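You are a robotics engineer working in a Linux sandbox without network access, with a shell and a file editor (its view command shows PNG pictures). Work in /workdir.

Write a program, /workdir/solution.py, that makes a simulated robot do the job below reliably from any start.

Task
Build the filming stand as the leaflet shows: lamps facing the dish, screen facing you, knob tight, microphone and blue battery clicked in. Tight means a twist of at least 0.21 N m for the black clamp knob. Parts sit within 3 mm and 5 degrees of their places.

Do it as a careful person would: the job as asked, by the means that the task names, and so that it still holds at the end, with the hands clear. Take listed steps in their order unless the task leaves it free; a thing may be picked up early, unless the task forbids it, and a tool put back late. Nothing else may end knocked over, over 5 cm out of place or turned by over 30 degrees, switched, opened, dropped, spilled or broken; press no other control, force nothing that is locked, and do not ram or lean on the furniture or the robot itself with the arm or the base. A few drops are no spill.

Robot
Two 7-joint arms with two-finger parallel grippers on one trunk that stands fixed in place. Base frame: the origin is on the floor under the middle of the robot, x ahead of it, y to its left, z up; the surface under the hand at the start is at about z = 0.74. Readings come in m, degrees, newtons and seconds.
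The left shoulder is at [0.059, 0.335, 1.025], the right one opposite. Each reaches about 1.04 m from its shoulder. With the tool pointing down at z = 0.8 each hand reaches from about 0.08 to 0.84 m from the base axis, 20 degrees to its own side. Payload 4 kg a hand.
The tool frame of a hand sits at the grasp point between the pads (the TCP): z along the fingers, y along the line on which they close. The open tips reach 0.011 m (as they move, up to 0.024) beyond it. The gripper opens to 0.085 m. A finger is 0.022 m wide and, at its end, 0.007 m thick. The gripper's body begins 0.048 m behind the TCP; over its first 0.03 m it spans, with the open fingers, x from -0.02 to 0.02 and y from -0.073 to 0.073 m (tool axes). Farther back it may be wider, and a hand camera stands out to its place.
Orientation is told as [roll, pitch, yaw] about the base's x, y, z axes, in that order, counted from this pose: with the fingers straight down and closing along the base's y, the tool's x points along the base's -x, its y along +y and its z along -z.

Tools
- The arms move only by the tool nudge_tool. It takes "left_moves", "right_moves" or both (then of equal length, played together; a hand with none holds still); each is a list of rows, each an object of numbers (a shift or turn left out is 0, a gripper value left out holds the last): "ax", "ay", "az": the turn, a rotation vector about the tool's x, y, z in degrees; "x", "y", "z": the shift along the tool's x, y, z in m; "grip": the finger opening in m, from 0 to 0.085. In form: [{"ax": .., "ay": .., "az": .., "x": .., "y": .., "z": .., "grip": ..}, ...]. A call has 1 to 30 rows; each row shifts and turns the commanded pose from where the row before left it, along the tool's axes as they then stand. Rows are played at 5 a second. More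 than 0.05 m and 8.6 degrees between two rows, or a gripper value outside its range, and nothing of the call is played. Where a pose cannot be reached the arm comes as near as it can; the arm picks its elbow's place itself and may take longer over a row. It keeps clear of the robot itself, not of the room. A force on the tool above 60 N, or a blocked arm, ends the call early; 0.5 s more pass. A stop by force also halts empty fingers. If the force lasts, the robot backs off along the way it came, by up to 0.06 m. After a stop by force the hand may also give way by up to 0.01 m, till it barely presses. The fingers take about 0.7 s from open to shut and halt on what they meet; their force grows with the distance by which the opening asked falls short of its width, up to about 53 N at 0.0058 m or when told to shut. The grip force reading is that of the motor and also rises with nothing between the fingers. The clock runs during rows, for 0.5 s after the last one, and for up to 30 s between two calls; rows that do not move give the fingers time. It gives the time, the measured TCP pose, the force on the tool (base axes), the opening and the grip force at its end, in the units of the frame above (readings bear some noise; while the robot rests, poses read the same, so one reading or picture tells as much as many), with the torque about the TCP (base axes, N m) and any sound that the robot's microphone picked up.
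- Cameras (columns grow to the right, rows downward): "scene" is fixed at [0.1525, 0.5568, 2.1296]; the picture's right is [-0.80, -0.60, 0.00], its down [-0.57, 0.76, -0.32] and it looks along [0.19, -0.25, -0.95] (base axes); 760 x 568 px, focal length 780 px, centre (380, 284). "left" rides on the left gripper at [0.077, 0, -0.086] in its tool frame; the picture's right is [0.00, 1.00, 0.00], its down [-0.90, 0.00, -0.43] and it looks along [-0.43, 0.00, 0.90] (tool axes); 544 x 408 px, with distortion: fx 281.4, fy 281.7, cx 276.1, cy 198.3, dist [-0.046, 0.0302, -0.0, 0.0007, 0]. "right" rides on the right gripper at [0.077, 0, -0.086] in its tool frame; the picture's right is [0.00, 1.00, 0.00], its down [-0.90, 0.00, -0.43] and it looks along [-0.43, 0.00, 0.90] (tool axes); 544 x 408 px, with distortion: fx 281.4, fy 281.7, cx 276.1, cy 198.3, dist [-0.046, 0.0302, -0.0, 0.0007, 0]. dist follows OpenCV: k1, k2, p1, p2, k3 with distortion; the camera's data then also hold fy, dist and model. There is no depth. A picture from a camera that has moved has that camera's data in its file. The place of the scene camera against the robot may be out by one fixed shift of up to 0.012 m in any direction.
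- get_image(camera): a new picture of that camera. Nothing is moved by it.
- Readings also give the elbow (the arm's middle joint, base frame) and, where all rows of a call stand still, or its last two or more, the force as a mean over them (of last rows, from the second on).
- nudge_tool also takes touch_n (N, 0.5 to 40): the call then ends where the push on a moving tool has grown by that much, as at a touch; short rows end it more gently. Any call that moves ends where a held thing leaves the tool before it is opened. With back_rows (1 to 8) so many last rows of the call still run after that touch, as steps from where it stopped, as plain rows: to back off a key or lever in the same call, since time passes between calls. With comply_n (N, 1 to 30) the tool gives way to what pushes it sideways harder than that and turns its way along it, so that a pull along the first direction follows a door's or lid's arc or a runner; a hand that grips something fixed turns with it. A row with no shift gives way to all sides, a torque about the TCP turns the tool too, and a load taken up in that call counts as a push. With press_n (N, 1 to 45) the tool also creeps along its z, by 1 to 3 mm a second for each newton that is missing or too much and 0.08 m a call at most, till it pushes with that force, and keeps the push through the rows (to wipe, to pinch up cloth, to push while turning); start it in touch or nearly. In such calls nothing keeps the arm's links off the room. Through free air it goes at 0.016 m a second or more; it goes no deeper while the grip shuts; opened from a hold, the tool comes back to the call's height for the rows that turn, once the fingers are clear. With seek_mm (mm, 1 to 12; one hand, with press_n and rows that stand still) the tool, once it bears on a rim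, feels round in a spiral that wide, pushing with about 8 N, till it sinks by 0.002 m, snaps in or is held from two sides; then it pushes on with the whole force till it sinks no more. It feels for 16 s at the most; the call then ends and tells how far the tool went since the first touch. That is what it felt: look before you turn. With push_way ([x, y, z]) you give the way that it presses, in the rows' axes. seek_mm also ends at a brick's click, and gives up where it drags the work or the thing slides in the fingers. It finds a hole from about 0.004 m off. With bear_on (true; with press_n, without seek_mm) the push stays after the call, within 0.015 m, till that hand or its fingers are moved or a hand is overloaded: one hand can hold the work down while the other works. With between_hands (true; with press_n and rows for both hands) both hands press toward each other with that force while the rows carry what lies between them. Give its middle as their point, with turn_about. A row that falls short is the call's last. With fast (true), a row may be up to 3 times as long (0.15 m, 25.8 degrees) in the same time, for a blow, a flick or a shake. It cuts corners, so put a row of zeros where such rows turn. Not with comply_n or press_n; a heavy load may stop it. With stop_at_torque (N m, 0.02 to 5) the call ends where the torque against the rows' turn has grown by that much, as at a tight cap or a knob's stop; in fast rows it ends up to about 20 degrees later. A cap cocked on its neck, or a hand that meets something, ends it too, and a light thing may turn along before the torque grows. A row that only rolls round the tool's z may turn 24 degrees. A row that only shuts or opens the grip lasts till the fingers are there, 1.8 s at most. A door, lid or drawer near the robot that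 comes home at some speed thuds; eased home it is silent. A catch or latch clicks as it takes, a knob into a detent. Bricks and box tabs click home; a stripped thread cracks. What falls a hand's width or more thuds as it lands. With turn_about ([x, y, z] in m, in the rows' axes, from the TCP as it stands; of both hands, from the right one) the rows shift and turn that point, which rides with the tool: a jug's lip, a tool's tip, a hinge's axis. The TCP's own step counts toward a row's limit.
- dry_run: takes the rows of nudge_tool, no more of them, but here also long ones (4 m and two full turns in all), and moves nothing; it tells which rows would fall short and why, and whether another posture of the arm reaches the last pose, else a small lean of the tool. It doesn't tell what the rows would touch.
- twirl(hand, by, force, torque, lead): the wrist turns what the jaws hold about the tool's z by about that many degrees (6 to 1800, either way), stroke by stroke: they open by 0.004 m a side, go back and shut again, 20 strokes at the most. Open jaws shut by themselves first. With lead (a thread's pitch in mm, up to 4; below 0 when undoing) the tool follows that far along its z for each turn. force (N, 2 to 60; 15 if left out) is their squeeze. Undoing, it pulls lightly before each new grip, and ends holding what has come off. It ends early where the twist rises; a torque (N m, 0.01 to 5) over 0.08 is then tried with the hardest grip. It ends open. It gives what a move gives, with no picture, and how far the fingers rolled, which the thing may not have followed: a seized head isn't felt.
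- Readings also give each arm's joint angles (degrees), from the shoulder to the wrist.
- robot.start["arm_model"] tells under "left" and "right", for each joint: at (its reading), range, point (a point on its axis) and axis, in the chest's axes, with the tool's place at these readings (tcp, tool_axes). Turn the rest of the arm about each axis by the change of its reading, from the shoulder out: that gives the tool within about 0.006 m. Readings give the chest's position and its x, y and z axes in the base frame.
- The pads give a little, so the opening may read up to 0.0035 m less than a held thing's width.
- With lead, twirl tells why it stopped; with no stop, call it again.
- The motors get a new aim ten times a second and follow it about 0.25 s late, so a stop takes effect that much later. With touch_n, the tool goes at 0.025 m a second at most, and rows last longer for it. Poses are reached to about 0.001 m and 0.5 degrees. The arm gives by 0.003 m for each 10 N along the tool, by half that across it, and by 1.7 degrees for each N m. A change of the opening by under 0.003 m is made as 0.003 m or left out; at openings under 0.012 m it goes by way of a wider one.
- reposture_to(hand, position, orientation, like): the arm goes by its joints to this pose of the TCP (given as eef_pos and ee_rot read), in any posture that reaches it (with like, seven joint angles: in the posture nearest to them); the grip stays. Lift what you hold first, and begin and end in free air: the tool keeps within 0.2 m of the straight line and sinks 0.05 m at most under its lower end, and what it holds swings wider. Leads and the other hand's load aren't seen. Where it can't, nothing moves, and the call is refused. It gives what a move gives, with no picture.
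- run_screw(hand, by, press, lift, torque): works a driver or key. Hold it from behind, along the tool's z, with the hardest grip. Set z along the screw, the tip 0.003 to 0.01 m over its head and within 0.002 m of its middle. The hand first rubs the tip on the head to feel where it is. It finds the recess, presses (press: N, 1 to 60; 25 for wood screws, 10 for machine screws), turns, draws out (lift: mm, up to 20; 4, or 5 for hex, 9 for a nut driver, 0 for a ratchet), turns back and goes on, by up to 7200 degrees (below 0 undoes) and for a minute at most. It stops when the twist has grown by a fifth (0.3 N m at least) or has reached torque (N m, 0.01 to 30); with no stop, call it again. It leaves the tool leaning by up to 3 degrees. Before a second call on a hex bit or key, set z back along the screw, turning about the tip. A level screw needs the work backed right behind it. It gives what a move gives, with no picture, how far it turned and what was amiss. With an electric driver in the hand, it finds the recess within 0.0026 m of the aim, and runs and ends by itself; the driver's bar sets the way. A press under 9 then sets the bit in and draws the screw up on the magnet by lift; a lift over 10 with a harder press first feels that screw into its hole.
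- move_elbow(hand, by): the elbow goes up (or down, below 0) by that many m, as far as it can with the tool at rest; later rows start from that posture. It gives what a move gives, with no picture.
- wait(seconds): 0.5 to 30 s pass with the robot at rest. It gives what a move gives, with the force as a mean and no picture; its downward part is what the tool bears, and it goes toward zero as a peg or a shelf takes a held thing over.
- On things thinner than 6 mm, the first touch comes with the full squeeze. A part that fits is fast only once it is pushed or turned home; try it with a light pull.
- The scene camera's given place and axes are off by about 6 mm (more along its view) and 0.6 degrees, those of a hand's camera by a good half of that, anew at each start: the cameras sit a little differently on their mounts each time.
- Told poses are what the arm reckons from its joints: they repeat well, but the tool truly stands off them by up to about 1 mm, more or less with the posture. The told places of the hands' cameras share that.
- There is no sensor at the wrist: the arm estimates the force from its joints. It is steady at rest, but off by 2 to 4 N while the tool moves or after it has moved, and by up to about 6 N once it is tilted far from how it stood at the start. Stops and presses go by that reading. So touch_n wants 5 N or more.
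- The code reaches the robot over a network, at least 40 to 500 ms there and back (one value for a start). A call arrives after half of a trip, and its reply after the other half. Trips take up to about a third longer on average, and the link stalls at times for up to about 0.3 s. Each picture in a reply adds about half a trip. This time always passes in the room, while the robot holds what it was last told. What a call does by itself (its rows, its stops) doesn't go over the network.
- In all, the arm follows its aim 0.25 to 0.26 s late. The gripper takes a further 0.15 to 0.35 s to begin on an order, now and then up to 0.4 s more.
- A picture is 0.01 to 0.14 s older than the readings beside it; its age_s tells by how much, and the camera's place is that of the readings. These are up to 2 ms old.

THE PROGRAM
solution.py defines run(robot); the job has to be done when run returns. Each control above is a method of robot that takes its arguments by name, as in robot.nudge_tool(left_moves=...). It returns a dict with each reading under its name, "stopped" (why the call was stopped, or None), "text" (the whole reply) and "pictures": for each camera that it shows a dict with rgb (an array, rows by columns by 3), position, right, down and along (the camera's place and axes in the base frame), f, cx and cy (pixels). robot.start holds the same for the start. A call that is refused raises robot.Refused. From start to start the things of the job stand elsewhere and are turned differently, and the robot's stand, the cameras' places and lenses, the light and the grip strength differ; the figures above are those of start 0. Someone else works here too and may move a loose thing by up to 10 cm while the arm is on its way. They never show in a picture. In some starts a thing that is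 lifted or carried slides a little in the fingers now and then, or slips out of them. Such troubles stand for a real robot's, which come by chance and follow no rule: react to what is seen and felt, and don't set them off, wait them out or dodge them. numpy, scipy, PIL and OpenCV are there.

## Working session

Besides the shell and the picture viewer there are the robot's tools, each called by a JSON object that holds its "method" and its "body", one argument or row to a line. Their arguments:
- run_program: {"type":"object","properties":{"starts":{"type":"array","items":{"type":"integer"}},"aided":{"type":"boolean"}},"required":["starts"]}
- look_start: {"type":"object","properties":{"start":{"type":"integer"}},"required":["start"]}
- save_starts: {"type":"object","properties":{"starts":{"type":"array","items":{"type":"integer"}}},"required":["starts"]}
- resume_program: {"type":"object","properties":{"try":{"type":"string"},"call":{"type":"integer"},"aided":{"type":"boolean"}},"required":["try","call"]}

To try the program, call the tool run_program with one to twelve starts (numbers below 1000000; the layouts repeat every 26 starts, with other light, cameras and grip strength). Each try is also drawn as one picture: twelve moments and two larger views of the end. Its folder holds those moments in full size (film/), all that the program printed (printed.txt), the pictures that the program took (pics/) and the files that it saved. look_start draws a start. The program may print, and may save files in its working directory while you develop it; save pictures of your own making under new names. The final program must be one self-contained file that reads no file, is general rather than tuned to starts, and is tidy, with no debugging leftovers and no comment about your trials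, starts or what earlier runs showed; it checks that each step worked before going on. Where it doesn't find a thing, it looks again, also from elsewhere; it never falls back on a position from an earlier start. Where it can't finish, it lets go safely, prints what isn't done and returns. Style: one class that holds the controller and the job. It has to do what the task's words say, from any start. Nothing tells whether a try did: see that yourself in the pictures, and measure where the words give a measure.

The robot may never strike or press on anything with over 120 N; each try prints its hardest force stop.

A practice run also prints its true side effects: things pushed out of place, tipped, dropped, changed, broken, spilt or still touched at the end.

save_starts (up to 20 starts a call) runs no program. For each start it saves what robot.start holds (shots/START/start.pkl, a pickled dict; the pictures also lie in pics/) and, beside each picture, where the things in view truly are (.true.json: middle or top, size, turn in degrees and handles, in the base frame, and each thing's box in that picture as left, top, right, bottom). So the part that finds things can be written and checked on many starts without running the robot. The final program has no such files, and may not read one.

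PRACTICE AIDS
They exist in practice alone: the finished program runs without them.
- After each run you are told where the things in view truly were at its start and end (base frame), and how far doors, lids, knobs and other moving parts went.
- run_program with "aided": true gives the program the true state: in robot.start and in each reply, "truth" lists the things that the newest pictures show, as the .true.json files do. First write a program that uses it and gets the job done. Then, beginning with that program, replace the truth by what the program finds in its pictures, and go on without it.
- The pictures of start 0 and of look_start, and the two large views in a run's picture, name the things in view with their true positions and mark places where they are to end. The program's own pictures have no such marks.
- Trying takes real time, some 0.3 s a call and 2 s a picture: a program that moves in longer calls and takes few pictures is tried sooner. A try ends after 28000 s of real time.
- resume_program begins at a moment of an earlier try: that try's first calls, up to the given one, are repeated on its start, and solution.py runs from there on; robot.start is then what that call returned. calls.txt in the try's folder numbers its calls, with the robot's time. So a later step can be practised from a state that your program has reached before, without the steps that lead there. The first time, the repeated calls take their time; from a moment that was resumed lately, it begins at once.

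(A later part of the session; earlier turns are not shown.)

```bash
cd /workdir && cat src/a_geometry.py src/b_parts.py
```

```text
"""Builds the filming stand of the leaflet with two arms and their hand cameras.

Every part has a small solid model.  The models are fitted to the edges and colours in the
pictures, grasps are planned against them, and each part is looked at again before it is
taken, while it is held and after it has been put in its place.
"""
import functools
import itertools
from types import SimpleNamespace as Record

import cv2
import numpy as np
from scipy.spatial.transform import Rotation

MM = 0.001
EX, EY, EZ = np.eye(3)


# ---------------------------------------------------------------------------------------------
# Poses are 4 x 4 matrices in metres; angles are in degrees unless a name says otherwise.
# ---------------------------------------------------------------------------------------------

def unit(v):
    v = np.asarray(v, float)
    return v / np.maximum(np.linalg.norm(v, axis=-1, keepdims=True), 1e-12)


def turn(axis, degrees):
    """Rotation matrix (or matrices) about an axis."""
    cross = np.cross(np.eye(3), unit(axis)[..., None, :])
    angle = np.radians(np.asarray(degrees, float))[..., None, None]
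    return np.eye(3) + np.sin(angle) * cross + (1 - np.cos(angle)) * cross @ cross


def pose(rotation=np.eye(3), position=(0, 0, 0)):
    rotation, position = np.asarray(rotation, float), np.asarray(position, float)
    out = np.zeros(np.broadcast_shapes(rotation.shape[:-2], position.shape[:-1]) + (4, 4))
    out[..., :3, :3], out[..., :3, 3], out[..., 3, 3] = rotation, position, 1
    return out


def at(x=0, y=0, z=0, yaw=0):
    """A pose given in millimetres."""
    return pose(turn(EZ, yaw), np.array([x, y, z]) * MM)


def inverse(t):
    r = np.swapaxes(t[..., :3, :3], -1, -2)
    return pose(r, -(r @ t[..., :3, 3:])[..., 0])


def apply(t, points):
    return np.asarray(points) @ np.swapaxes(t[..., :3, :3], -1, -2) + (t[:3, 3] if t.ndim == 2 else t[..., None, :3, 3])


def shifted(t, by):
    return pose(t[..., :3, :3], t[..., :3, 3] + by)


def twisted(t, change, about):
    """t after a turn about a point and a shift; change = rotation vector (radians) and shift."""
    r = Rotation.from_rotvec(change[:3]).as_matrix()
    return pose(r, about - r @ about + change[3:]) @ t


def rotation_vector(r):
    return Rotation.from_matrix(r).as_rotvec()


def angle_of(r):
    return np.degrees(np.arccos(np.clip((np.trace(r[..., :3, :3], axis1=-2, axis2=-1) - 1) / 2, -1, 1)))


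def angle_between(a, b):
    return np.degrees(np.arccos(np.clip(np.sum(unit(a) * unit(b), -1), -1, 1)))


def swing(a, b):
    """The shortest rotation that takes direction a to direction b."""
    axis = np.cross(a, b)
    if np.linalg.norm(axis) < 1e-9:
        axis = np.cross(a, np.eye(3)[np.argmin(np.abs(a))])
    return turn(axis, angle_between(a, b))


def heading(v):
    return np.degrees(np.arctan2(v[1], v[0]))


def wrapped(degrees):
    return (degrees + 180) % 360 - 180


# ---------------------------------------------------------------------------------------------
# Solid models: blocks less pockets, turned profiles and painted patches, given in millimetres.
# ---------------------------------------------------------------------------------------------

RIDGE, GROOVE, SMOOTH, PAINTED = range(4)


def block(width, depth, bottom, top, x=0, y=0):
    return np.array([[x - width / 2, y - depth / 2, bottom], [x + width / 2, y + depth / 2, top]], float)


def filled_cells(blocks, pockets):
    """Cuts space at every face and tells which cells are solid."""
    every = np.array(list(blocks) + list(pockets))
    cuts = [np.unique(every[:, :, a].round(6)) for a in range(3)]
    middles = np.stack(np.meshgrid(*[(c[1:] + c[:-1]) / 2 for c in cuts], indexing='ij'), -1)
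    solid = np.zeros(middles.shape[:3], bool)
    for boxes, value in ((blocks, True), (pockets, False)):
        for low, high in boxes:
            solid[((middles > low) & (middles < high)).all(-1)] = value
    return cuts, solid


def cell_edges(cuts, solid):
    """Straight edges as (start, end, normal, other normal, kind)."""
    edges = []
    for a in range(3):
        b, c = (a + 1) % 3, (a + 2) % 3
        s = np.pad(solid, 1).transpose(b, c, a).astype(int)
        code = s[:-1, :-1] + 2 * s[1:, :-1] + 4 * s[:-1, 1:] + 8 * s[1:, 1:]
        for quadrant, kind in itertools.product(range(4), (RIDGE, GROOVE)):
            change = np.diff((code == (1 << quadrant if kind == RIDGE else 15 - (1 << quadrant))).astype(int))
            side = -1 if kind == RIDGE else 1
            normals = side * (2 * (quadrant & 1) - 1) * np.eye(3)[b], side * ((quadrant & 2) - 1) * np.eye(3)[c]
            for (i, j, first), (_, _, last) in zip(np.argwhere(change > 0), np.argwhere(change < 0)):
                ends = np.zeros((2, 3))
                ends[:, b], ends[:, c], ends[:, a] = cuts[b][i], cuts[c][j], cuts[a][[first, last]]
                edges.append((*ends, *normals, kind))
    return edges


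def merged_cells(cuts, solid):
    """Few boxes that together fill the solid cells."""
    left, boxes = solid.copy(), []
    while left.any():
        low = np.argwhere(left.transpose(2, 0, 1))[0][[1, 2, 0]]
        high = low + 1
        for a in range(3):
            while high[a] < solid.shape[a] and solid[tuple(map(slice, low, high + np.eye(3, dtype=int)[a]))].all():
                high[a] += 1
        left[tuple(map(slice, low, high))] = False
        boxes.append([[cuts[a][end[a]] for a in range(3)] for end in (low, high)])
    return boxes


def face_points(low, high, step):
    """Points and normals on the six faces of a box."""
    for a, side in itertools.product(range(3), (0, 1)):
        counts = np.maximum(((high - low) / step).round().astype(int), 1)
        ticks = [low[k] + (np.arange(counts[k]) + 0.5) / counts[k] * (high[k] - low[k]) for k in range(3)]
        ticks[a] = np.array([(low, high)[side][a]])
        yield np.stack(np.meshgrid(*ticks), -1).reshape(-1, 3), (2 * side - 1) * np.eye(3)[a]


def lathe(profile, paints=None, x=0, y=0, cores=(), facets=36):
    """A turned body: (radius, height) from its bottom outward and up; cores are solid drums in it."""
    return Record(profile=np.array(profile, float), paints=paints, centre=np.array([x, y, 0.0]),
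                  cores=cores, facets=facets)


def lathe_surface(body, paint, step):
    """Edges and painted surface points of a turned body."""
    edges, skin = [], []
    ring = lambda offset: turn(EZ, (np.arange(body.facets + 1) + offset) * 360 / body.facets)
    corner, middle = ring(0), ring(0.5)
    points = np.c_[body.profile[:, 0], np.zeros(len(body.profile)), body.profile[:, 1]]
    along = unit(np.diff(points, axis=0))
    normals = np.cross(EY, along)
    paints = body.paints or [paint] * len(along)
    for i, normal in enumerate(normals):
        a, b = points[i], points[i + 1]
        rows = max(int(round(np.linalg.norm(b - a) / step)), 1)
        for p in a + (np.arange(rows)[:, None] + 0.5) / rows * (b - a):
            count = max(int(2 * np.pi * p[0] / step), 3)
            around = turn(EZ, np.arange(count) * 360 / count)
            skin.append((around @ p + body.centre, around @ normal, paints[i]))
        for k in range(body.facets):
            if normal[0] > 0.05:
                edges.append((corner[k + 1] @ a + body.centre, corner[k + 1] @ b + body.centre,
                              middle[k] @ normal, middle[k + 1] @ normal, SMOOTH))
            if i:
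                bend = angle_between(normals[i - 1], normal)
                hollow = along[i] @ normals[i - 1] > 1e-6
                kind = (GROOVE if hollow else RIDGE) if bend > 38 else PAINTED if paints[i] != paints[i - 1] else SMOOTH
                if kind != SMOOTH or not hollow:
                    wide = a * [1 / np.cos(np.pi / body.facets), 1, 1]
                    edges.append((corner[k] @ wide + body.centre, corner[k + 1] @ wide + body.centre,
                                  middle[k] @ normals[i - 1], middle[k] @ normal, kind))
    return edges, skin


def patch(centre, across, up, paint, oval=False):
    """A flat painted mark; across and up are its half axes, and it faces along across x up."""
    return Record(centre=np.array(centre, float), across=np.array(across, float), up=np.array(up, float),
                  paint=paint, oval=oval)


def patch_surface(mark, step):
    normal = unit(np.cross(mark.across, mark.up))
    angles = np.radians(np.arange(0, 361, 30) if mark.oval else np.arange(45, 406, 90))
    reach = 1.03 if mark.oval else np.sqrt(2)
    rim = mark.centre + reach * (np.cos(angles)[:, None] * mark.across + np.sin(angles)[:, None] * mark.up)
    counts = [max(int(2 * np.linalg.norm(half) / step), 2) for half in (mark.across, mark.up)]
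    u, v = [g.reshape(-1, 1) for g in np.meshgrid(*[(np.arange(n) + 0.5) * 2 / n - 1 for n in counts])]
    points = (mark.centre + u * mark.across + v * mark.up)[(np.hypot(u, v)[:, 0] < 0.9) | (not mark.oval)]
    return [(a, b, normal, normal, PAINTED) for a, b in zip(rim, rim[1:])], [(points, normal, mark.paint)]


def under_patch(mark, points):
    offset = points - mark.centre
    u, v = offset @ mark.across / (mark.across @ mark.across), offset @ mark.up / (mark.up @ mark.up)
    return (np.abs(offset @ unit(np.cross(mark.across, mark.up))) < 1.5) & (np.maximum(abs(u), abs(v)) < 1.15)


def drum_boxes(radius, bottom, top, x=0, y=0):
    """Four boxes whose union is the octagon round a drum."""
    half = np.array([radius, radius * np.tan(np.pi / 8), (top - bottom) / 2]) * MM
    return [(at(x, y, (top + bottom) / 2, yaw), half) for yaw in (0, 45, 90, 135)]


def box_set(boxes):
    """Boxes as arrays of poses and half sizes."""
    return Record(poses=np.array([b[0] for b in boxes]).reshape(-1, 4, 4),
                  halves=np.array([b[1] for b in boxes]).reshape(-1, 3))


def as_box(ends):
    return at(*np.mean(ends, axis=0)), (np.array(ends[1]) - ends[0]) / 2 * MM


def within(points, boxes):
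    inside = np.zeros(len(points), bool)
    for low, high in boxes:
        inside |= ((points > low) & (points < high)).all(1)
    return inside


def lit_sides(middles, normal, other, kind, blocks, rims_above):
    """For each edge the way onto its brighter side, where that is known: a rim outshines its pocket."""
    lit = np.zeros_like(middles)
    for a, b in ((normal, other), (other, normal)):
        rim = within(middles + 0.3 * (b - a), blocks) & ~within(middles + 0.3 * (a - b), blocks)
        rim |= (a[:, 2] > 0.9) & (middles[:, 2] > rims_above)
        lit[rim & (kind == RIDGE)] = -b[rim & (kind == RIDGE)]
    return lit


def make_shape(paint, blocks=(), pockets=(), lathes=(), patches=(), step=2.5, rims_above=np.inf):
    edges, skin, solids = [], [], []
    if len(blocks):
        cuts, solid = filled_cells(blocks, pockets)
        edges += cell_edges(cuts, solid)
        solids = merged_cells(cuts, solid)
        for low, high in blocks:
            for points, normal in face_points(low, high, 1.5 * step):
                bare = ~within(points + 0.1 * normal, blocks)
                for mark in patches:
                    bare &= ~under_patch(mark, points)
                hole = within(points - 0.1 * normal, pockets)
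                skin.append((points[bare & ~hole], normal, paint))
    for body in lathes:
        more_edges, more_skin = lathe_surface(body, paint, 1.5 * step)
        edges, skin = edges + more_edges, skin + more_skin
    for mark in patches:
        more_edges, more_skin = patch_surface(mark, 1.5 * step)
        edges, skin = edges + more_edges, skin + more_skin
    skin = [s for s in skin if s[2] and len(s[0])]
    start, end, normal, other, kind = map(np.array, zip(*edges))
    lengths = np.linalg.norm(end - start, axis=1)
    counts = np.maximum((lengths / step).round().astype(int), 1)
    line = np.repeat(np.arange(len(counts)), counts)
    share = np.concatenate([(np.arange(n) + 0.5) / n for n in counts])
    drums = [(*core, *body.centre[:2]) for body in lathes for core in body.cores]
    corners = np.vstack([start, end]) * MM
    middle = (corners.min(0) + corners.max(0)) / 2
    return Record(
        paint=paint, lines=np.stack([start, end], 1) * MM, line=line, share=share,
        points=(start[line] + share[:, None] * (end - start)[line]) * MM, tangents=unit(end - start)[line],
        normals=np.stack([normal, other])[:, line], kinds=kind[line], lengths=(lengths / counts)[line] * MM,
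        lit=lit_sides((start + end) / 2, normal, other, kind, blocks, rims_above)[line],
        skin=np.vstack([s[0] for s in skin]) * MM,
        skin_normals=np.vstack([np.broadcast_to(s[1], s[0].shape) for s in skin]),
        skin_paints=np.concatenate([[s[2]] * len(s[0]) for s in skin]),
        solids=box_set([as_box(b) for b in solids]), drums=np.array(drums).reshape(-1, 5) * MM,
        hull=box_set([as_box(b) for b in blocks] + [b for d in drums for b in drum_boxes(*d)]),
        corners=np.unique(corners.round(6), axis=0), middle=middle,
        radius=np.linalg.norm(corners - middle, axis=1).max())


def placed(boxes, t):
    return Record(poses=t @ boxes.poses, halves=boxes.halves)


def joined(sets):
    sets = list(sets) + [box_set([])]
    return Record(poses=np.concatenate([s.poses for s in sets]), halves=np.concatenate([s.halves for s in sets]))


def boxes_hide(boxes, eye, points, slack=0.4 * MM):
    """Whether boxes stand between the eye and each point."""
    if not len(boxes.poses) or not len(points):
        return np.zeros(len(points), bool)
    rotations, halves = boxes.poses[:, :3, :3], boxes.halves[:, None] - slack
    origin = (eye - boxes.poses[:, None, :3, 3]) @ rotations
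    rays = (points - eye) @ rotations
    rays = np.where(np.abs(rays) < 1e-9, 1e-9, rays)
    spread, centre = np.abs(halves / rays), -origin / rays
    enter, leave = (centre - spread).max(-1), (centre + spread).min(-1)
    return ((enter < leave) & (enter < 1) & (leave > 0)).any(0)


def drums_hide(drums, eye, points, slack=0.4 * MM):
    """Whether upright drums (radius, bottom, top, x, y) stand between the eye and each point."""
    hidden = np.zeros(len(points), bool)
    rays = points - eye
    rise = np.where(np.abs(rays[:, 2]) < 1e-9, 1e-9, rays[:, 2])
    for radius, bottom, top, x, y in drums:
        origin = eye[:2] - (x, y)
        a, b = np.sum(rays[:, :2] ** 2, 1) + 1e-15, rays[:, :2] @ origin
        root = np.sqrt(np.maximum(b * b - a * (origin @ origin - (radius - slack) ** 2), 0))
        low, high = (bottom + slack - eye[2]) / rise, (top - slack - eye[2]) / rise
        enter = np.maximum((-b - root) / a, np.minimum(low, high))
        leave = np.minimum((-b + root) / a, np.maximum(low, high))
        hidden |= (enter < leave) & (enter < 1) & (leave > 0)
    return hidden


def shape_hides(shape, t, eye, points):
    back = inverse(t)
    eye, points = apply(back, eye), apply(back, points)
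    return boxes_hide(shape.solids, eye, points) | drums_hide(shape.drums, eye, points)


def box_gaps(moving, frames, fixed, beyond=0.03):
    """Least gap between a set of boxes, put at each of the frames, and a fixed set (below 0: overlap)."""
    frames = np.reshape(frames, (-1, 4, 4))
    gaps = np.full(len(frames), beyond)
    if not len(fixed.poses) or not len(moving.poses):
        return gaps
    reach, everything = np.linalg.norm(moving.halves, axis=1), fixed
    spans = np.einsum('nij,nj->ni', np.abs(fixed.poses[:, :3, :3]), fixed.halves)
    for first in range(0, len(frames), 100):
        poses = frames[first:first + 100, None] @ moving.poses
        centres, extent = poses[..., :3, 3].reshape(-1, 3), np.tile(reach + beyond, len(poses))[:, None]
        about = ((everything.poses[:, :3, 3] + spans > (centres - extent).min(0))
                 & (everything.poses[:, :3, 3] - spans < (centres + extent).max(0))).all(1)
        if not about.any():
            continue
        fixed = Record(poses=everything.poses[about], halves=everything.halves[about])
        local = (centres[None] - fixed.poses[:, None, :3, 3]) @ fixed.poses[:, :3, :3]
        apart = np.linalg.norm(np.maximum(np.abs(local) - fixed.halves[:, None], 0), axis=-1)
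        j, f, i = np.nonzero(apart.reshape(len(apart), len(poses), -1) < reach + beyond)
        offset = local.reshape(len(apart), len(poses), -1, 3)[j, f, i]
        r = np.swapaxes(fixed.poses[j, :3, :3], 1, 2) @ poses[f, i, :3, :3]
        a, b, size = fixed.halves[j], moving.halves[i], np.abs(r)
        gap = np.maximum((np.abs(offset) - a - np.einsum('nij,nj->ni', size, b)).max(1, initial=-1),
                         (np.abs(np.einsum('nij,ni->nj', r, offset)) - b - np.einsum('nij,ni->nj', size, a)).max(1, initial=-1))
        near = np.nonzero(gap < beyond)[0]
        offset, r, a, b, size, gap = offset[near], r[near], a[near], b[near], size[near], gap[near]
        for p, q in itertools.product(range(3), repeat=2):
            p1, p2, q1, q2 = (p + 1) % 3, (p + 2) % 3, (q + 1) % 3, (q + 2) % 3
            length = np.hypot(r[:, p1, q], r[:, p2, q])
            span = (np.abs(offset[:, p2] * r[:, p1, q] - offset[:, p1] * r[:, p2, q])
                    - a[:, p1] * size[:, p2, q] - a[:, p2] * size[:, p1, q]
                    - b[:, q1] * size[:, p, q2] - b[:, q2] * size[:, p, q1])
            gap = np.where(length > 0.05, np.maximum(gap, span / np.maximum(length, 0.05)), gap)
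        np.minimum.at(gaps, first + f[near], gap)
    return gaps


# ---------------------------------------------------------------------------------------------
# The kit.  Each shape stands on its origin as it does in the finished stand, its front toward -y.
# ---------------------------------------------------------------------------------------------

def board(paint, width, depth, top, sockets, lathes=()):
    """A plate with sockets given as (x, y, inner width, inner depth, wall, height)."""
    walls = [block(w + 2 * wall, d + 2 * wall, top, height, x, y) for x, y, w, d, wall, height in sockets]
    holes = [block(w, d, top, height + 1, x, y) for x, y, w, d, _, height in sockets]
    return make_shape(paint, [block(width, depth, 0, top)] + walls, holes, lathes, step=4, rims_above=top + 1)


def brick(paint, width, depth, height, patches=()):
    return make_shape(paint, [block(width, depth, 0, height)], patches=patches, step=2 if height < 50 else 3)


SHAPES = {
    'base': board('slate', 244, 200, 13.8, [
        (0, 70, 20.5, 20.5, 4.85, 65), (0, 26, 111.2, 5, 3.8, 29), (-78, 72, 61.2, 9.9, 3.8, 35),
        (78, 72, 57.1, 20.9, 3.8, 35), (-100, -30, 15, 15, 4.75, 40), (100, -30, 15, 15, 4.75, 40)],
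        [lathe([(26, 15), (26, 19), (22.45, 19), (22.45, 15)], y=-30)]),
    'grey tray': board('grey', 317.7, 317.7, 10, [
        (-105, 115, 22, 22, 4.8, 35), (-20, 115, 16.2, 16.2, 4.8, 30), (40, 115, 16.2, 16.2, 4.8, 30),
        (115, 115, 58, 22.2, 4.8, 22), (-75, 35, 112, 6, 4.8, 21), (80, 35, 62.2, 11.4, 4.8, 25)]),
    'beige tray': board('beige', 317.7, 317.7, 10, [
        (-100, 110, 50, 6, 4.8, 25), (-10, 110, 50, 6, 4.8, 25), (90, 110, 8, 8, 4.8, 25), (-100, 30, 32, 14, 4.8, 20),
        (-10, 30, 32, 14, 4.8, 20), (90, 30, 26, 12, 4.8, 20), (90, -40, 27, 27, 4.8, 20)]),
    'card': brick('white', 110, 4, 80),
    'dish': make_shape('green', lathes=[lathe([(0, 0), (21, 0), (28, 5), (31, 12), (33, 26), (30, 26), (28, 13), (20, 5), (0, 4)],
                                              cores=[(22, 0, 5), (30, 5, 12), (33, 12, 26)])], step=3),
    'monitor': brick('navy', 60, 9, 115, [patch((0, -4.5, 68.6), (18, 0, 0), (0, 0, 18), 'lime', True),
                                          patch((0, -4.5, 20), (5.3, 0, 0), (0, 0, 5.3), 'red', True)]),
    'power bank': brick('white', 56, 20, 85),
    'stalk': brick('steel', 14, 14, 90),
    'head': make_shape('graphite', [block(56, 36, 0, 50)],
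                       [block(49.1, 5.1, 4.5, 51, 0, -12.65), block(41, 8, 7, 51, 0, -15), block(31.1, 13, 28, 51, 0, 5),
                        block(15, 15, -1, 20, 0, 3)], patches=[patch((0, -10.1, 28), (22, 0, 0), (0, 0, 20), 'cream')], step=2),
    'diffuser': brick('white', 48, 4, 62),
    'yellow battery': brick('yellow', 30, 12, 40),
    'column': make_shape('steel', [block(20, 20, 0, 170)], lathes=[lathe([(4, 170), (4, 186), (0, 186)], cores=[(4, 170, 186)])], step=3),
    'boom': make_shape('red', [block(34, 77, 0, 32, 0, 54.5), block(21.7, 58.7, 16.5, 31.3, 0, -13.35), block(66, 49.6, 0, 31, 0, -67.5)],
                       [block(57.7, 41.8, 13.2, 33, 0, -67.5), block(29.4, 29.4, -1, 33, 0, -67.5), block(9.8, 9.8, -1, 33, 0, 32.5),
                        block(20.6, 20.6, -1, 24, 0, 32.5), block(6.9, 6.9, 16, 33, 0, 80.3)]),
    'knob': make_shape('black', lathes=[lathe([(0, 0), (9, 0), (9, 6), (15.3, 6), (15.3, 20), (4.25, 20), (4.25, 17)],
                                              cores=[(9, 0, 6), (15.3, 6, 20)])], step=2),
    'microphone': make_shape('black', lathes=[lathe(
        [(0, 0), (1.8, 0), (3, 2.8), (3, 14), (8.9, 14), (8.9, 40), (9, 56), (6.9, 59), (0, 60)],
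        ['steel'] * 3 + ['black'] * 2 + ['steel'] * 3, cores=[(3, 0, 14), (9, 14, 59)])], step=2),
    'camera': make_shape('black', [block(56, 40, 12, 47)], [block(24.8, 11, 25, 48)], [lathe([(0, 0), (12, 0), (12, 12)], cores=[(12, 0, 12)])],
                         [patch((s * 20, s * 12, 47.3), (3.4, 0, 0), (0, 3.4, 0), 'red', True) for s in (-1, 1)], step=2),
    'windshield': make_shape('orange', lathes=[lathe([(9.5, 12), (9.5, 0), (16, 0), (16, 27), (13.9, 31.3), (9.6, 36), (0, 36)],
                                                     cores=[(16, 0, 30), (13, 30, 36)])], step=2),
    'blue battery': brick('blue', 24, 10, 34),
}
```

```bash
cd /workdir && cat src/c_vision.py src/d_arm.py
```

```text
# ---------------------------------------------------------------------------------------------
# Pictures, and fitting the models to their edges.
# ---------------------------------------------------------------------------------------------

def camera_pose(picture):
    axes = np.stack([picture['right'], picture['down'], picture['along']], 1)
    return pose(Rotation.from_matrix(axes).as_matrix(), picture['position'])


def oriented_distances(image):
    """For each of eight edge directions, every pixel's distance to such an edge, in eighths of a pixel."""
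    smooth = np.log(cv2.GaussianBlur(image, (0, 0), 0.7) + 45)
    dx, dy = cv2.Sobel(smooth, -1, 1, 0), cv2.Sobel(smooth, -1, 0, 1)
    channel = np.argmax(dx * dx + dy * dy, -1)[..., None]
    dx, dy = [np.take_along_axis(d, channel, -1)[..., 0] for d in (dx, dy)]
    edges = cv2.Canny((dx * 1000).astype(np.int16), (dy * 1000).astype(np.int16), 90, 170, L2gradient=True) > 0
    direction = np.arctan2(dx, -dy) * 8 / np.pi
    near = [edges & (np.abs((direction - k + 4) % 8 - 4) < 1) for k in range(8)]
    return np.stack([np.minimum(8 * cv2.distanceTransform((~mask).astype(np.uint8), cv2.DIST_L2, 5), 255) for mask in near]).astype(np.uint8)


def make_view(picture, hand, tool, blinds):
    """A picture with its camera; `told` is the camera's place as the robot gives it, blinds are the hands."""
    image = cv2.GaussianBlur(np.ascontiguousarray(picture['rgb']).astype(np.float32), (0, 0), 0.6)
    told = camera_pose(picture)
    return Record(image=image, told=told, camera=told, hand=hand, tool=tool, blinds=blinds,
                  focal=np.array([picture['f'], picture.get('fy', picture['f'])]),
                  centre=np.array([picture['cx'], picture['cy']]) - 0.5,
                  dist=np.array(picture.get('dist', [0] * 5), float), size=np.array(image.shape[1::-1]),
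                  distances=oriented_distances(image))


def project(view, points):
    """Pixels of points, and their depths."""
    local = (points - view.camera[:3, 3]) @ view.camera[:3, :3]
    depth = local[..., 2]
    x, y = np.moveaxis(np.clip(local[..., :2] / np.maximum(depth, 1e-3)[..., None], -2, 2), -1, 0)
    k1, k2, p1, p2, k3 = view.dist
    r2 = x * x + y * y
    gain = 1 + r2 * (k1 + r2 * (k2 + r2 * k3))
    bent = np.stack([x * gain + 2 * p1 * x * y + p2 * (r2 + 2 * x * x),
                     y * gain + 2 * p2 * x * y + p1 * (r2 + 2 * y * y)], -1)
    return bent * view.focal + view.centre, depth


def in_picture(view, pixels, depth, border=3):
    return (depth > 0.02) & ((pixels > border) & (pixels < view.size - 1 - border)).all(-1)


def sampled(image, pixels):
    """Values of an image at an (n, m, 2) array of pixels."""
    pixels = pixels.astype(np.float32)
    return cv2.remap(image, pixels[..., 0], pixels[..., 1], cv2.INTER_LINEAR, borderMode=cv2.BORDER_REPLICATE)


def facing_weights(shape, eye):
    """How well each edge sample should show from an eye (or eyes) given in the shape's frame."""
    sight = unit(eye[..., None, :] - shape.points)
    a, b = np.sum(sight * shape.normals[0], -1), np.sum(sight * shape.normals[1], -1)
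    high, low = np.maximum(a, b), np.minimum(a, b)
    ridge = np.where(high > 0.03, np.where(np.abs(low) < 0.1, 0.5, 1.0), 0)
    return np.choose(shape.kinds, [ridge, 0.3 * (low > 0.15), 1.0 * (high * low < 0), 1.0 * (low > 0.15)])


def hidden(view, points, others):
    """Whether the hand or other things, given as (shape, pose), hide each point."""
    eye = view.camera[:3, 3]
    out = boxes_hide(view.blinds, eye, points, 0)
    if len(points):
        middle = points.mean(0)
        way, spread = middle - eye, np.linalg.norm(points - middle, axis=1).max()
        for shape, t in others:
            offset = apply(t, shape.middle) - eye
            nearest = np.clip(offset @ way / (way @ way), 0, 1) * way
            if np.linalg.norm(offset - nearest) < shape.radius + spread:
                out |= shape_hides(shape, t, eye, points)
    return out


def visible_edges(view, shape, t, others=()):
    """Indices and weights of the edge samples that a view shows."""
    eye = view.camera[:3, 3]
    weights = facing_weights(shape, apply(inverse(t), eye))
    index = np.nonzero(weights)[0]
    points = apply(t, shape.points[index])
    keep = in_picture(view, *project(view, points))
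    index, points = index[keep], points[keep]
    index = index[~hidden(view, points, [(shape, t), *others])]
    return index, weights[index]


def edge_frames(view, points, tangents):
    """Pixels of edge points, the edge's direction and normal there, and pixels per metre along it."""
    pixels = project(view, points)[0]
    step = project(view, points + tangents * 1e-4)[0] - pixels
    along = unit(step)
    return pixels, along, along[..., ::-1] * (-1, 1), np.linalg.norm(step, axis=-1) / 1e-4


def edge_offsets(view, pixels, along, normal, reach, rising):
    """Distance along the normal to the likeliest edge in the picture, and how distinct that is (0 to 1)."""
    steps = np.arange(-np.ceil(reach) - 1.5, np.ceil(reach) + 1.6, 0.5)
    line = pixels[:, None] + steps[:, None] * normal[:, None]
    profile = sum(sampled(view.image, line + side * along[:, None]) for side in (-1.2, 0, 1.2)) / 3
    change = profile[:, 2:] - profile[:, :-2]
    slope = np.linalg.norm(change, axis=-1) * np.where(change.sum(-1) * rising[:, None] < 0, 0.1, 1)
    level = profile[:, 1:-1].mean(-1)
    before, here, after = slope[:, :-2], slope[:, 1:-1], slope[:, 2:]
    contrast = (here / (0.05 * level[:, 1:-1] + 3.5)) ** 2
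    strength = np.where((here >= before) & (here > after), contrast / (1 + contrast), 0)
    places = steps[2:-2] + 0.25 * (before - after) / np.minimum(before - 2 * here + after, -1e-6)
    best = np.argmax(strength * (1 + 0.1 * np.log1p(contrast)) / (1 + (places / reach * 1.5) ** 2), axis=1)
    rows = np.arange(len(best))
    return np.where(strength[rows, best] > 0, places[rows, best], reach), strength[rows, best]


def direction_bins(along):
    return np.round(np.arctan2(along[..., 1], along[..., 0]) * 8 / np.pi).astype(int) % 8


def closeness(spread):
    """A table that turns stored edge distances into scores."""
    return np.exp(-0.5 * (np.arange(256) / 8 / spread) ** 2).astype(np.float32)


def picture_shift(view, shape, t, seen, reach):
    """The shift in the picture that lays the seen edge samples best on its edges."""
    index, weights = [a[::len(a) // 300 + 1] for a in seen]
    pixels, along, _, scale = edge_frames(view, apply(t, shape.points[index]), shape.tangents[index] @ t[:3, :3].T)
    shifts = np.array(list(itertools.product(range(-reach, reach + 1), repeat=2)))
    x, y = np.clip(pixels.round().astype(int) + shifts[:, None], 0, view.size - 1).transpose(2, 0, 1)
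    scores = closeness(1.2)[view.distances[direction_bins(along), y, x]] @ (weights * scale * shape.lengths[index])
    return shifts[np.argmax(scores * (1 - 0.05 * np.sum(shifts ** 2, 1) / reach ** 2))]


def edge_terms(view, shape, t, seen, reach, shift=(0, 0)):
    """For the seen edge samples: world points, gradient of their offset, offset, distinctness and length."""
    index, weights = seen
    points = apply(t, shape.points[index])
    pixels, along, normal, scale = edge_frames(view, points, shape.tangents[index] @ t[:3, :3].T)
    gradient = np.sum((project(view, points + np.eye(3)[:, None] * 1e-5)[0] - pixels) * normal, -1).T / 1e-5
    rising = np.sum(gradient * (shape.lit[index] @ t[:3, :3].T), 1)
    offsets, strength = edge_offsets(view, pixels + shift, along, normal, reach, rising)
    lengths = weights * scale * shape.lengths[index]
    return Record(points=points, gradient=gradient, offsets=offsets + normal @ shift, strength=strength, lengths=lengths,
                  weights=np.minimum(lengths / 4, 1) * strength / (1 + (offsets / (0.3 * reach)) ** 2) ** 2)


def motion_rows(terms, about):
    return np.hstack([np.cross(terms.points - about, terms.gradient), terms.gradient])


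def spreads(tilt, yaw, across, height, axes=np.eye(3)):
    """The weight matrix of a belief about a pose, from its spreads in degrees and millimetres."""
    frame = np.kron(np.eye(2), axes)
    return frame @ np.diag(np.r_[np.radians([tilt, tilt, yaw]), np.array([across, across, height]) * MM] ** -2) @ frame.T


STANDING = spreads(0.02, 10, 20, 0.02)
FREE = spreads(10, 10, 10, 10)
VIEW_ERROR = spreads(0.03, 0.03, 0.35, 0.35)


def view_equations(rows, camera_rows, terms):
    """Normal equations of one view, allowing for the small error in its camera's place."""
    weighted = np.hstack([rows, camera_rows]).T * np.concatenate([e.weights for e in terms])
    matrix, vector = weighted @ np.hstack([rows, camera_rows]), weighted @ np.concatenate([e.offsets for e in terms])
    gain = matrix[:-6, -6:] @ np.linalg.inv(matrix[-6:, -6:] + VIEW_ERROR)
    return matrix[:-6, :-6] - gain @ matrix[-6:, :-6], vector[:-6] - gain @ vector[-6:]


def fitted(shape, t, views, others=(), belief=FREE, slide=0, reaches=(4, 3, 3, 2, 2), about=None):
    """The pose near t that lays the shape's edges on those in the views; it may first slide by some pixels."""
    about, moved = apply(t, shape.middle) if about is None else about, np.zeros(6)
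    for k, reach in enumerate(reaches):
        if k % 3 == 0:
            seen = [visible_edges(view, shape, t, others) for view in views]
        matrix, vector = belief.copy(), -belief @ moved
        for view, edges in zip(views, seen):
            if len(edges[0]) > 5:
                shift = picture_shift(view, shape, t, edges, slide) if slide and not k else (0, 0)
                terms = edge_terms(view, shape, t, edges, reach, shift)
                more = view_equations(motion_rows(terms, about), motion_rows(terms, view.camera[:3, 3]), [terms])
                matrix, vector = matrix + more[0], vector + more[1]
        change = np.linalg.solve(matrix, vector)
        t, about, moved = twisted(t, change, about), about + change[3:], moved + change
    return t


def calibrate(views, things, mounts, others=(), slides=(12, 6, 3, 0, 0, 0, 0)):
    """Adjusts the corrections of the cameras' mounts together with the poses of things that stand on the table."""
    beliefs = [STANDING] * len(things) + [spreads(0.7, 0.7, 5, 5)] * len(mounts)
    size, hands = 6 * len(beliefs), list(mounts)
    for slide in slides:
        matrix, vector = np.zeros((size, size)), np.zeros(size)
        for k, belief in enumerate(beliefs):
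            matrix[6 * k:6 * k + 6, 6 * k:6 * k + 6] = belief
        for k, hand in enumerate(hands, len(things)):
            vector[6 * k:6 * k + 6] = -beliefs[k] @ np.r_[rotation_vector(mounts[hand][:3, :3]), mounts[hand][:3, 3]]
        for view in views:
            view.camera = view.told @ mounts[view.hand]
            rows, camera_rows, terms, slot = [], [], [], 6 * (len(things) + hands.index(view.hand))
            for k, thing in enumerate(things):
                seen = visible_edges(view, thing.shape, thing.pose, others)
                if len(seen[0]) > 80:
                    shift = picture_shift(view, thing.shape, thing.pose, seen, slide) if slide else (0, 0)
                    terms.append(edge_terms(view, thing.shape, thing.pose, seen, 3 if slide else 2, shift))
                    camera_rows.append(-motion_rows(terms[-1], view.camera[:3, 3]) @ np.kron(np.eye(2), view.camera[:3, :3]))
                    rows.append(np.zeros((len(seen[0]), size)))
                    rows[-1][:, 6 * k:6 * k + 6] = motion_rows(terms[-1], thing.pose[:3, 3])
                    rows[-1][:, slot:slot + 6] = camera_rows[-1]
            if terms:
                more = view_equations(np.vstack(rows), np.vstack(camera_rows), terms)
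                matrix, vector = matrix + more[0], vector + more[1]
        changes = np.linalg.solve(matrix, vector).reshape(-1, 6)
        for thing, change in zip(things, changes):
            thing.pose = twisted(thing.pose, change, thing.pose[:3, 3])
        for hand, change in zip(hands, changes[len(things):]):
            mounts[hand] = mounts[hand] @ twisted(np.eye(4), change, np.zeros(3))
    for view in views:
        view.camera = view.told @ mounts[view.hand]


def edge_match(shape, t, views, others=()):
    """The length in pixels of the shape's edges that the views should show, and of those that they do show."""
    due = found = 0
    for view in views:
        seen = visible_edges(view, shape, t, others)
        if len(seen[0]):
            terms = edge_terms(view, shape, t, seen, 2)
            due += terms.lengths.sum()
            found += terms.lengths @ (terms.strength * np.exp(-0.5 * (terms.offsets / 0.8) ** 2))
    return due, found


# ---------------------------------------------------------------------------------------------
# The hand's shape and the arm's kinematics.
# ---------------------------------------------------------------------------------------------

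OPEN = 0.085
DOWN = np.diag([-1.0, 1.0, -1.0])
MOUNT = pose(np.stack([EY, turn(EY, -25.5) @ -EX, turn(EY, -25.5) @ EZ], 1), (0.077, 0, -0.086))


def tip_reach(opening):
    """How far the fingertips stand beyond the TCP at an opening."""
    return 0.011 - 0.044 + np.sqrt(0.0575 ** 2 - (np.asarray(opening) / 2 - 0.0055) ** 2)


def bar(start, end, width, thickness):
    """A box between two points of the tool's y-z plane (millimetres)."""
    start, end = np.array([0, *start]) * MM, np.array([0, *end]) * MM
    return pose(swing(EZ, unit(end - start)), (start + end) / 2), np.array([width * MM, thickness * MM, np.linalg.norm(end - start)]) / 2


def finger_boxes(opening):
    """The two finger ends in the tool frame."""
    gap, tip = opening / MM / 2, tip_reach(opening) / MM
    pads = [block(22, 7, tip - 37.5, tip, 0, side * (gap + 3.5)) for side in (-1, 1)]
    backs = [block(17, 7, tip - 40, tip - 6, 0, side * (gap + 10)) for side in (-1, 1)]
    return box_set([as_box(b) for b in pads + backs])


def link_boxes(opening):
    """The fingers' links and the palm in the tool frame."""
    gap, tip = opening / MM / 2, tip_reach(opening) / MM
    crank = [np.interp(gap, (0, 20, 42.5), values) for values in ((58, 64, 66), (-66, -80, -96))]
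    boxes = [as_box(block(38, 44, -70, -48)), as_box(block(38, 88, -100, -66))]
    for side in np.array([(-1, 1), (1, 1)]):
        boxes += [bar(side * (gap + 8, tip - 41), side * (13, -84), 38, 13),
                  bar(side * (gap + 6, tip - 42), side * (gap + 33, tip - 51), 28, 14),
                  bar(side * (gap + 28, tip - 48), side * crank, 22, 14)]
    return box_set(boxes)


WRIST = box_set([as_box(block(76, 76, -160, -97)), as_box(block(88, 88, -355, -160)), as_box(block(22, 34, -124, -81, -44)),
                 as_box(block(36, 96, -180, -143, 50)), as_box(block(36, 10, -128, -102, 54)),
                 (MOUNT @ at(z=-14), np.array([14, 14, 14]) * MM)])


def hand_boxes(opening):
    return joined([finger_boxes(opening), link_boxes(opening), WRIST])


def make_arm(model, chest):
    """The joints of an arm in the base frame, from the robot's own description of it."""
    return Record(zero=np.array(model['at']), limits=np.array(model['range']).T,
                  points=apply(chest, model['point']), axes=unit(model['axis']) @ chest[:3, :3].T,
                  tool=chest @ pose(Rotation.from_matrix(np.transpose(model['tool_axes'])).as_matrix(), model['tcp']))


def forward(arm, joints):
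    """Tool poses, joint points and joint axes for an (n, 7) array of joint angles."""
    steps = turn(arm.axes, joints - arm.zero)
    r, p = np.eye(3), np.zeros((len(joints), 3))
    points, axes = [], []
    for k in range(7):
        points.append(r @ arm.points[k] + p)
        r = r @ steps[:, k]
        axes.append(r @ arm.axes[k])
        p = points[-1] - r @ arm.points[k]
    return pose(r, p) @ arm.tool, np.stack(points, 1), np.stack(axes, 1)


def joint_step(arm, joints, wanted):
    """The smallest change of the joints toward a tool pose, and what was amiss before it."""
    (now,), (points,), (axes,) = forward(arm, joints[None])
    error = np.r_[wanted[:3, 3] - now[:3, 3], rotation_vector(wanted[:3, :3] @ now[:3, :3].T)]
    jacobian = np.hstack([np.cross(axes, now[:3, 3] - points), axes]).T
    step = jacobian.T @ np.linalg.solve(jacobian @ jacobian.T + 1e-4 * np.eye(6), error)
    return joints + np.degrees(step), np.abs(error).max()


def followed(arm, joints, poses):
    """The joint angles that the arm would take along the poses, or None if it would fall short."""
    track = [joints]
    low = np.minimum(arm.limits[0] + (5, 5, 5, 14, 5, 3, 8), joints - 0.5)
    high = np.maximum(arm.limits[1] - (5, 5, 5, 3, 5, 3, 8), joints + 0.5)
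    for t in poses:
        for _ in range(4):
            joints, amiss = joint_step(arm, joints, t)
            if amiss < 0.004:
                break
        if amiss > 0.004 or (joints < low).any() or (joints > high).any() or np.abs(joints - track[-1]).max() > 45:
            return None
        track.append(joints)
    return np.array(track[1:])


def limb_frames(arm, joints):
    """Frames in the middle of the upper arm and the forearm, with z along them."""
    points = forward(arm, joints)[1]
    start, end = points[:, [1, 3]].reshape(-1, 3), points[:, [3, 5]].reshape(-1, 3)
    along = unit(end - start)
    across = unit(np.cross(along, (0.01, 0.02, 1)))
    return pose(np.stack([across, np.cross(along, across), along], -1), (start + end) / 2).reshape(-1, 2, 4, 4)


LIMBS = [box_set([as_box(block(100, 100, -length / 2, length / 2))]) for length in (500, 400)]


def strain(arm, tools):
    """How awkward tool poses are for an arm with its elbow up: about 0 if easy, infinite if out of reach."""
    shoulder = arm.points[1]
    upper, fore, hand = np.linalg.norm(np.diff([*arm.points[[1, 3, 5]], arm.tool[:3, 3]], axis=0), axis=1)
    offset = tools[..., :3, 3] - hand * tools[..., :3, 2] - shoulder
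    reach, way = np.linalg.norm(offset, axis=-1), unit(offset)
    along = (upper ** 2 - fore ** 2 + reach ** 2) / (2 * reach)
    elbow = along[..., None] * way + np.sqrt(np.maximum(upper ** 2 - along ** 2, 0))[..., None] * unit(EZ - way * way[..., 2:])
    bend = angle_between(offset - elbow, tools[..., :3, 2])
    cost = (np.maximum(reach - 0.66, 0) / 0.04) ** 2 + (np.maximum(0.36 - reach, 0) / 0.06) ** 2
    cost += (np.maximum(bend - 95, 0) / 12) ** 2 + (np.maximum(25 - bend, 0) / 15) ** 2
    feasible = (reach < 0.72) & (np.linalg.norm(offset[..., :2], axis=-1) > 0.2) & (reach > 0.27) & (bend < 112)
    return np.where(feasible & (offset[..., 0] > 0), cost, np.inf)


def straight_way(start, end, step=0.045, turn_step=8.2, long_way=False):
    """Tool poses on the straight way to `end`: z swings the short way round while the tool rolls about it."""
    tilt = swing(start[:3, 2], end[:3, 2])
    roll = heading(((tilt @ start[:3, :3]).T @ end[:3, :3])[:, 0])
    roll -= 360 * np.sign(roll) * long_way
    shift = end[:3, 3] - start[:3, 3]
    count = int(np.ceil(max(np.linalg.norm(shift) / step, np.hypot(angle_of(tilt), roll) / turn_step, 1e-6)))
    shares = np.arange(1, count + 1) / count
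    tilts = Rotation.from_rotvec(shares[:, None] * rotation_vector(tilt)).as_matrix()
    return pose(tilts @ start[:3, :3] @ turn(EZ, shares * roll), start[:3, 3] + shares[:, None] * shift)


def rows_along(start, poses):
    """The rows for nudge_tool that take the tool through the poses."""
    steps = inverse(np.concatenate([start[None], poses[:-1]])) @ poses
    values = np.hstack([steps[:, :3, 3], np.degrees(rotation_vector(steps[:, :3, :3]))])
    return [dict(zip(('x', 'y', 'z', 'ax', 'ay', 'az'), map(float, row))) for row in values]


LIFTS = sorted(itertools.product((0, 0.03, 0.07, 0.12, 0.17, 0.23), repeat=2), key=lambda pair: sum(pair) + 0.3 * max(pair))


def plan_route(arm, joints, start, goal, body, obstacles, margin=0.02):
    """A way up, across and down for the hand's boxes: its corners and the joint angles at its end, or None."""
    def clear(poses, least):
        return box_gaps(body, poses, obstacles).min() >= least

    @functools.cache
    def corner(end, lift):
        foot = (start, goal)[end]
        top = shifted(foot, lift * EZ)
        least = min(box_gaps(body, foot, obstacles)[0] - 2 * MM, 3 * MM)
        free = clear(top, margin) and clear(straight_way(foot, top, 0.02), least)
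        return top if free and (not lift or np.isfinite(strain(arm, top))) else None

    for long_way in (False, True):
        misses = 0
        for rise, fall in LIFTS:
            up, over = corner(0, rise), corner(1, fall)
            if up is None or over is None or not clear(straight_way(up, over, 0.025, 8, long_way), margin - 3 * MM):
                continue
            legs = [(start, up, False), (up, over, long_way), (over, goal, False)]
            poses = np.concatenate([straight_way(a, b, 0.05, 15, far) for a, b, far in legs])
            track = followed(arm, joints, poses)
            if track is not None:
                limbs = limb_frames(arm, track)
                if all(box_gaps(LIMBS[k], limbs[:, k], obstacles).min() > 0.01 for k in (0, 1)):
                    return Record(legs=legs, joints=track[-1])
            misses += 1
            if misses == 2:
                break
    return None


def tool_rotation(yaw, pitch=0, roll=0):
    return turn(EZ, yaw) @ turn(EY, pitch) @ turn(EX, roll) @ DOWN


SIGHT = turn(EY, -12) @ EZ
STANCES = tool_rotation(*np.array(list(itertools.product(range(0, 360, 15), range(-55, 40, 15), (-25, -12, 0, 12, 25)))).T)


def viewpoints(target, distance):
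    """Tool poses from which the hand's camera sees a point well clear of the fingers."""
    return pose(STANCES, target - STANCES @ (distance * SIGHT + MOUNT[:3, 3]))
```

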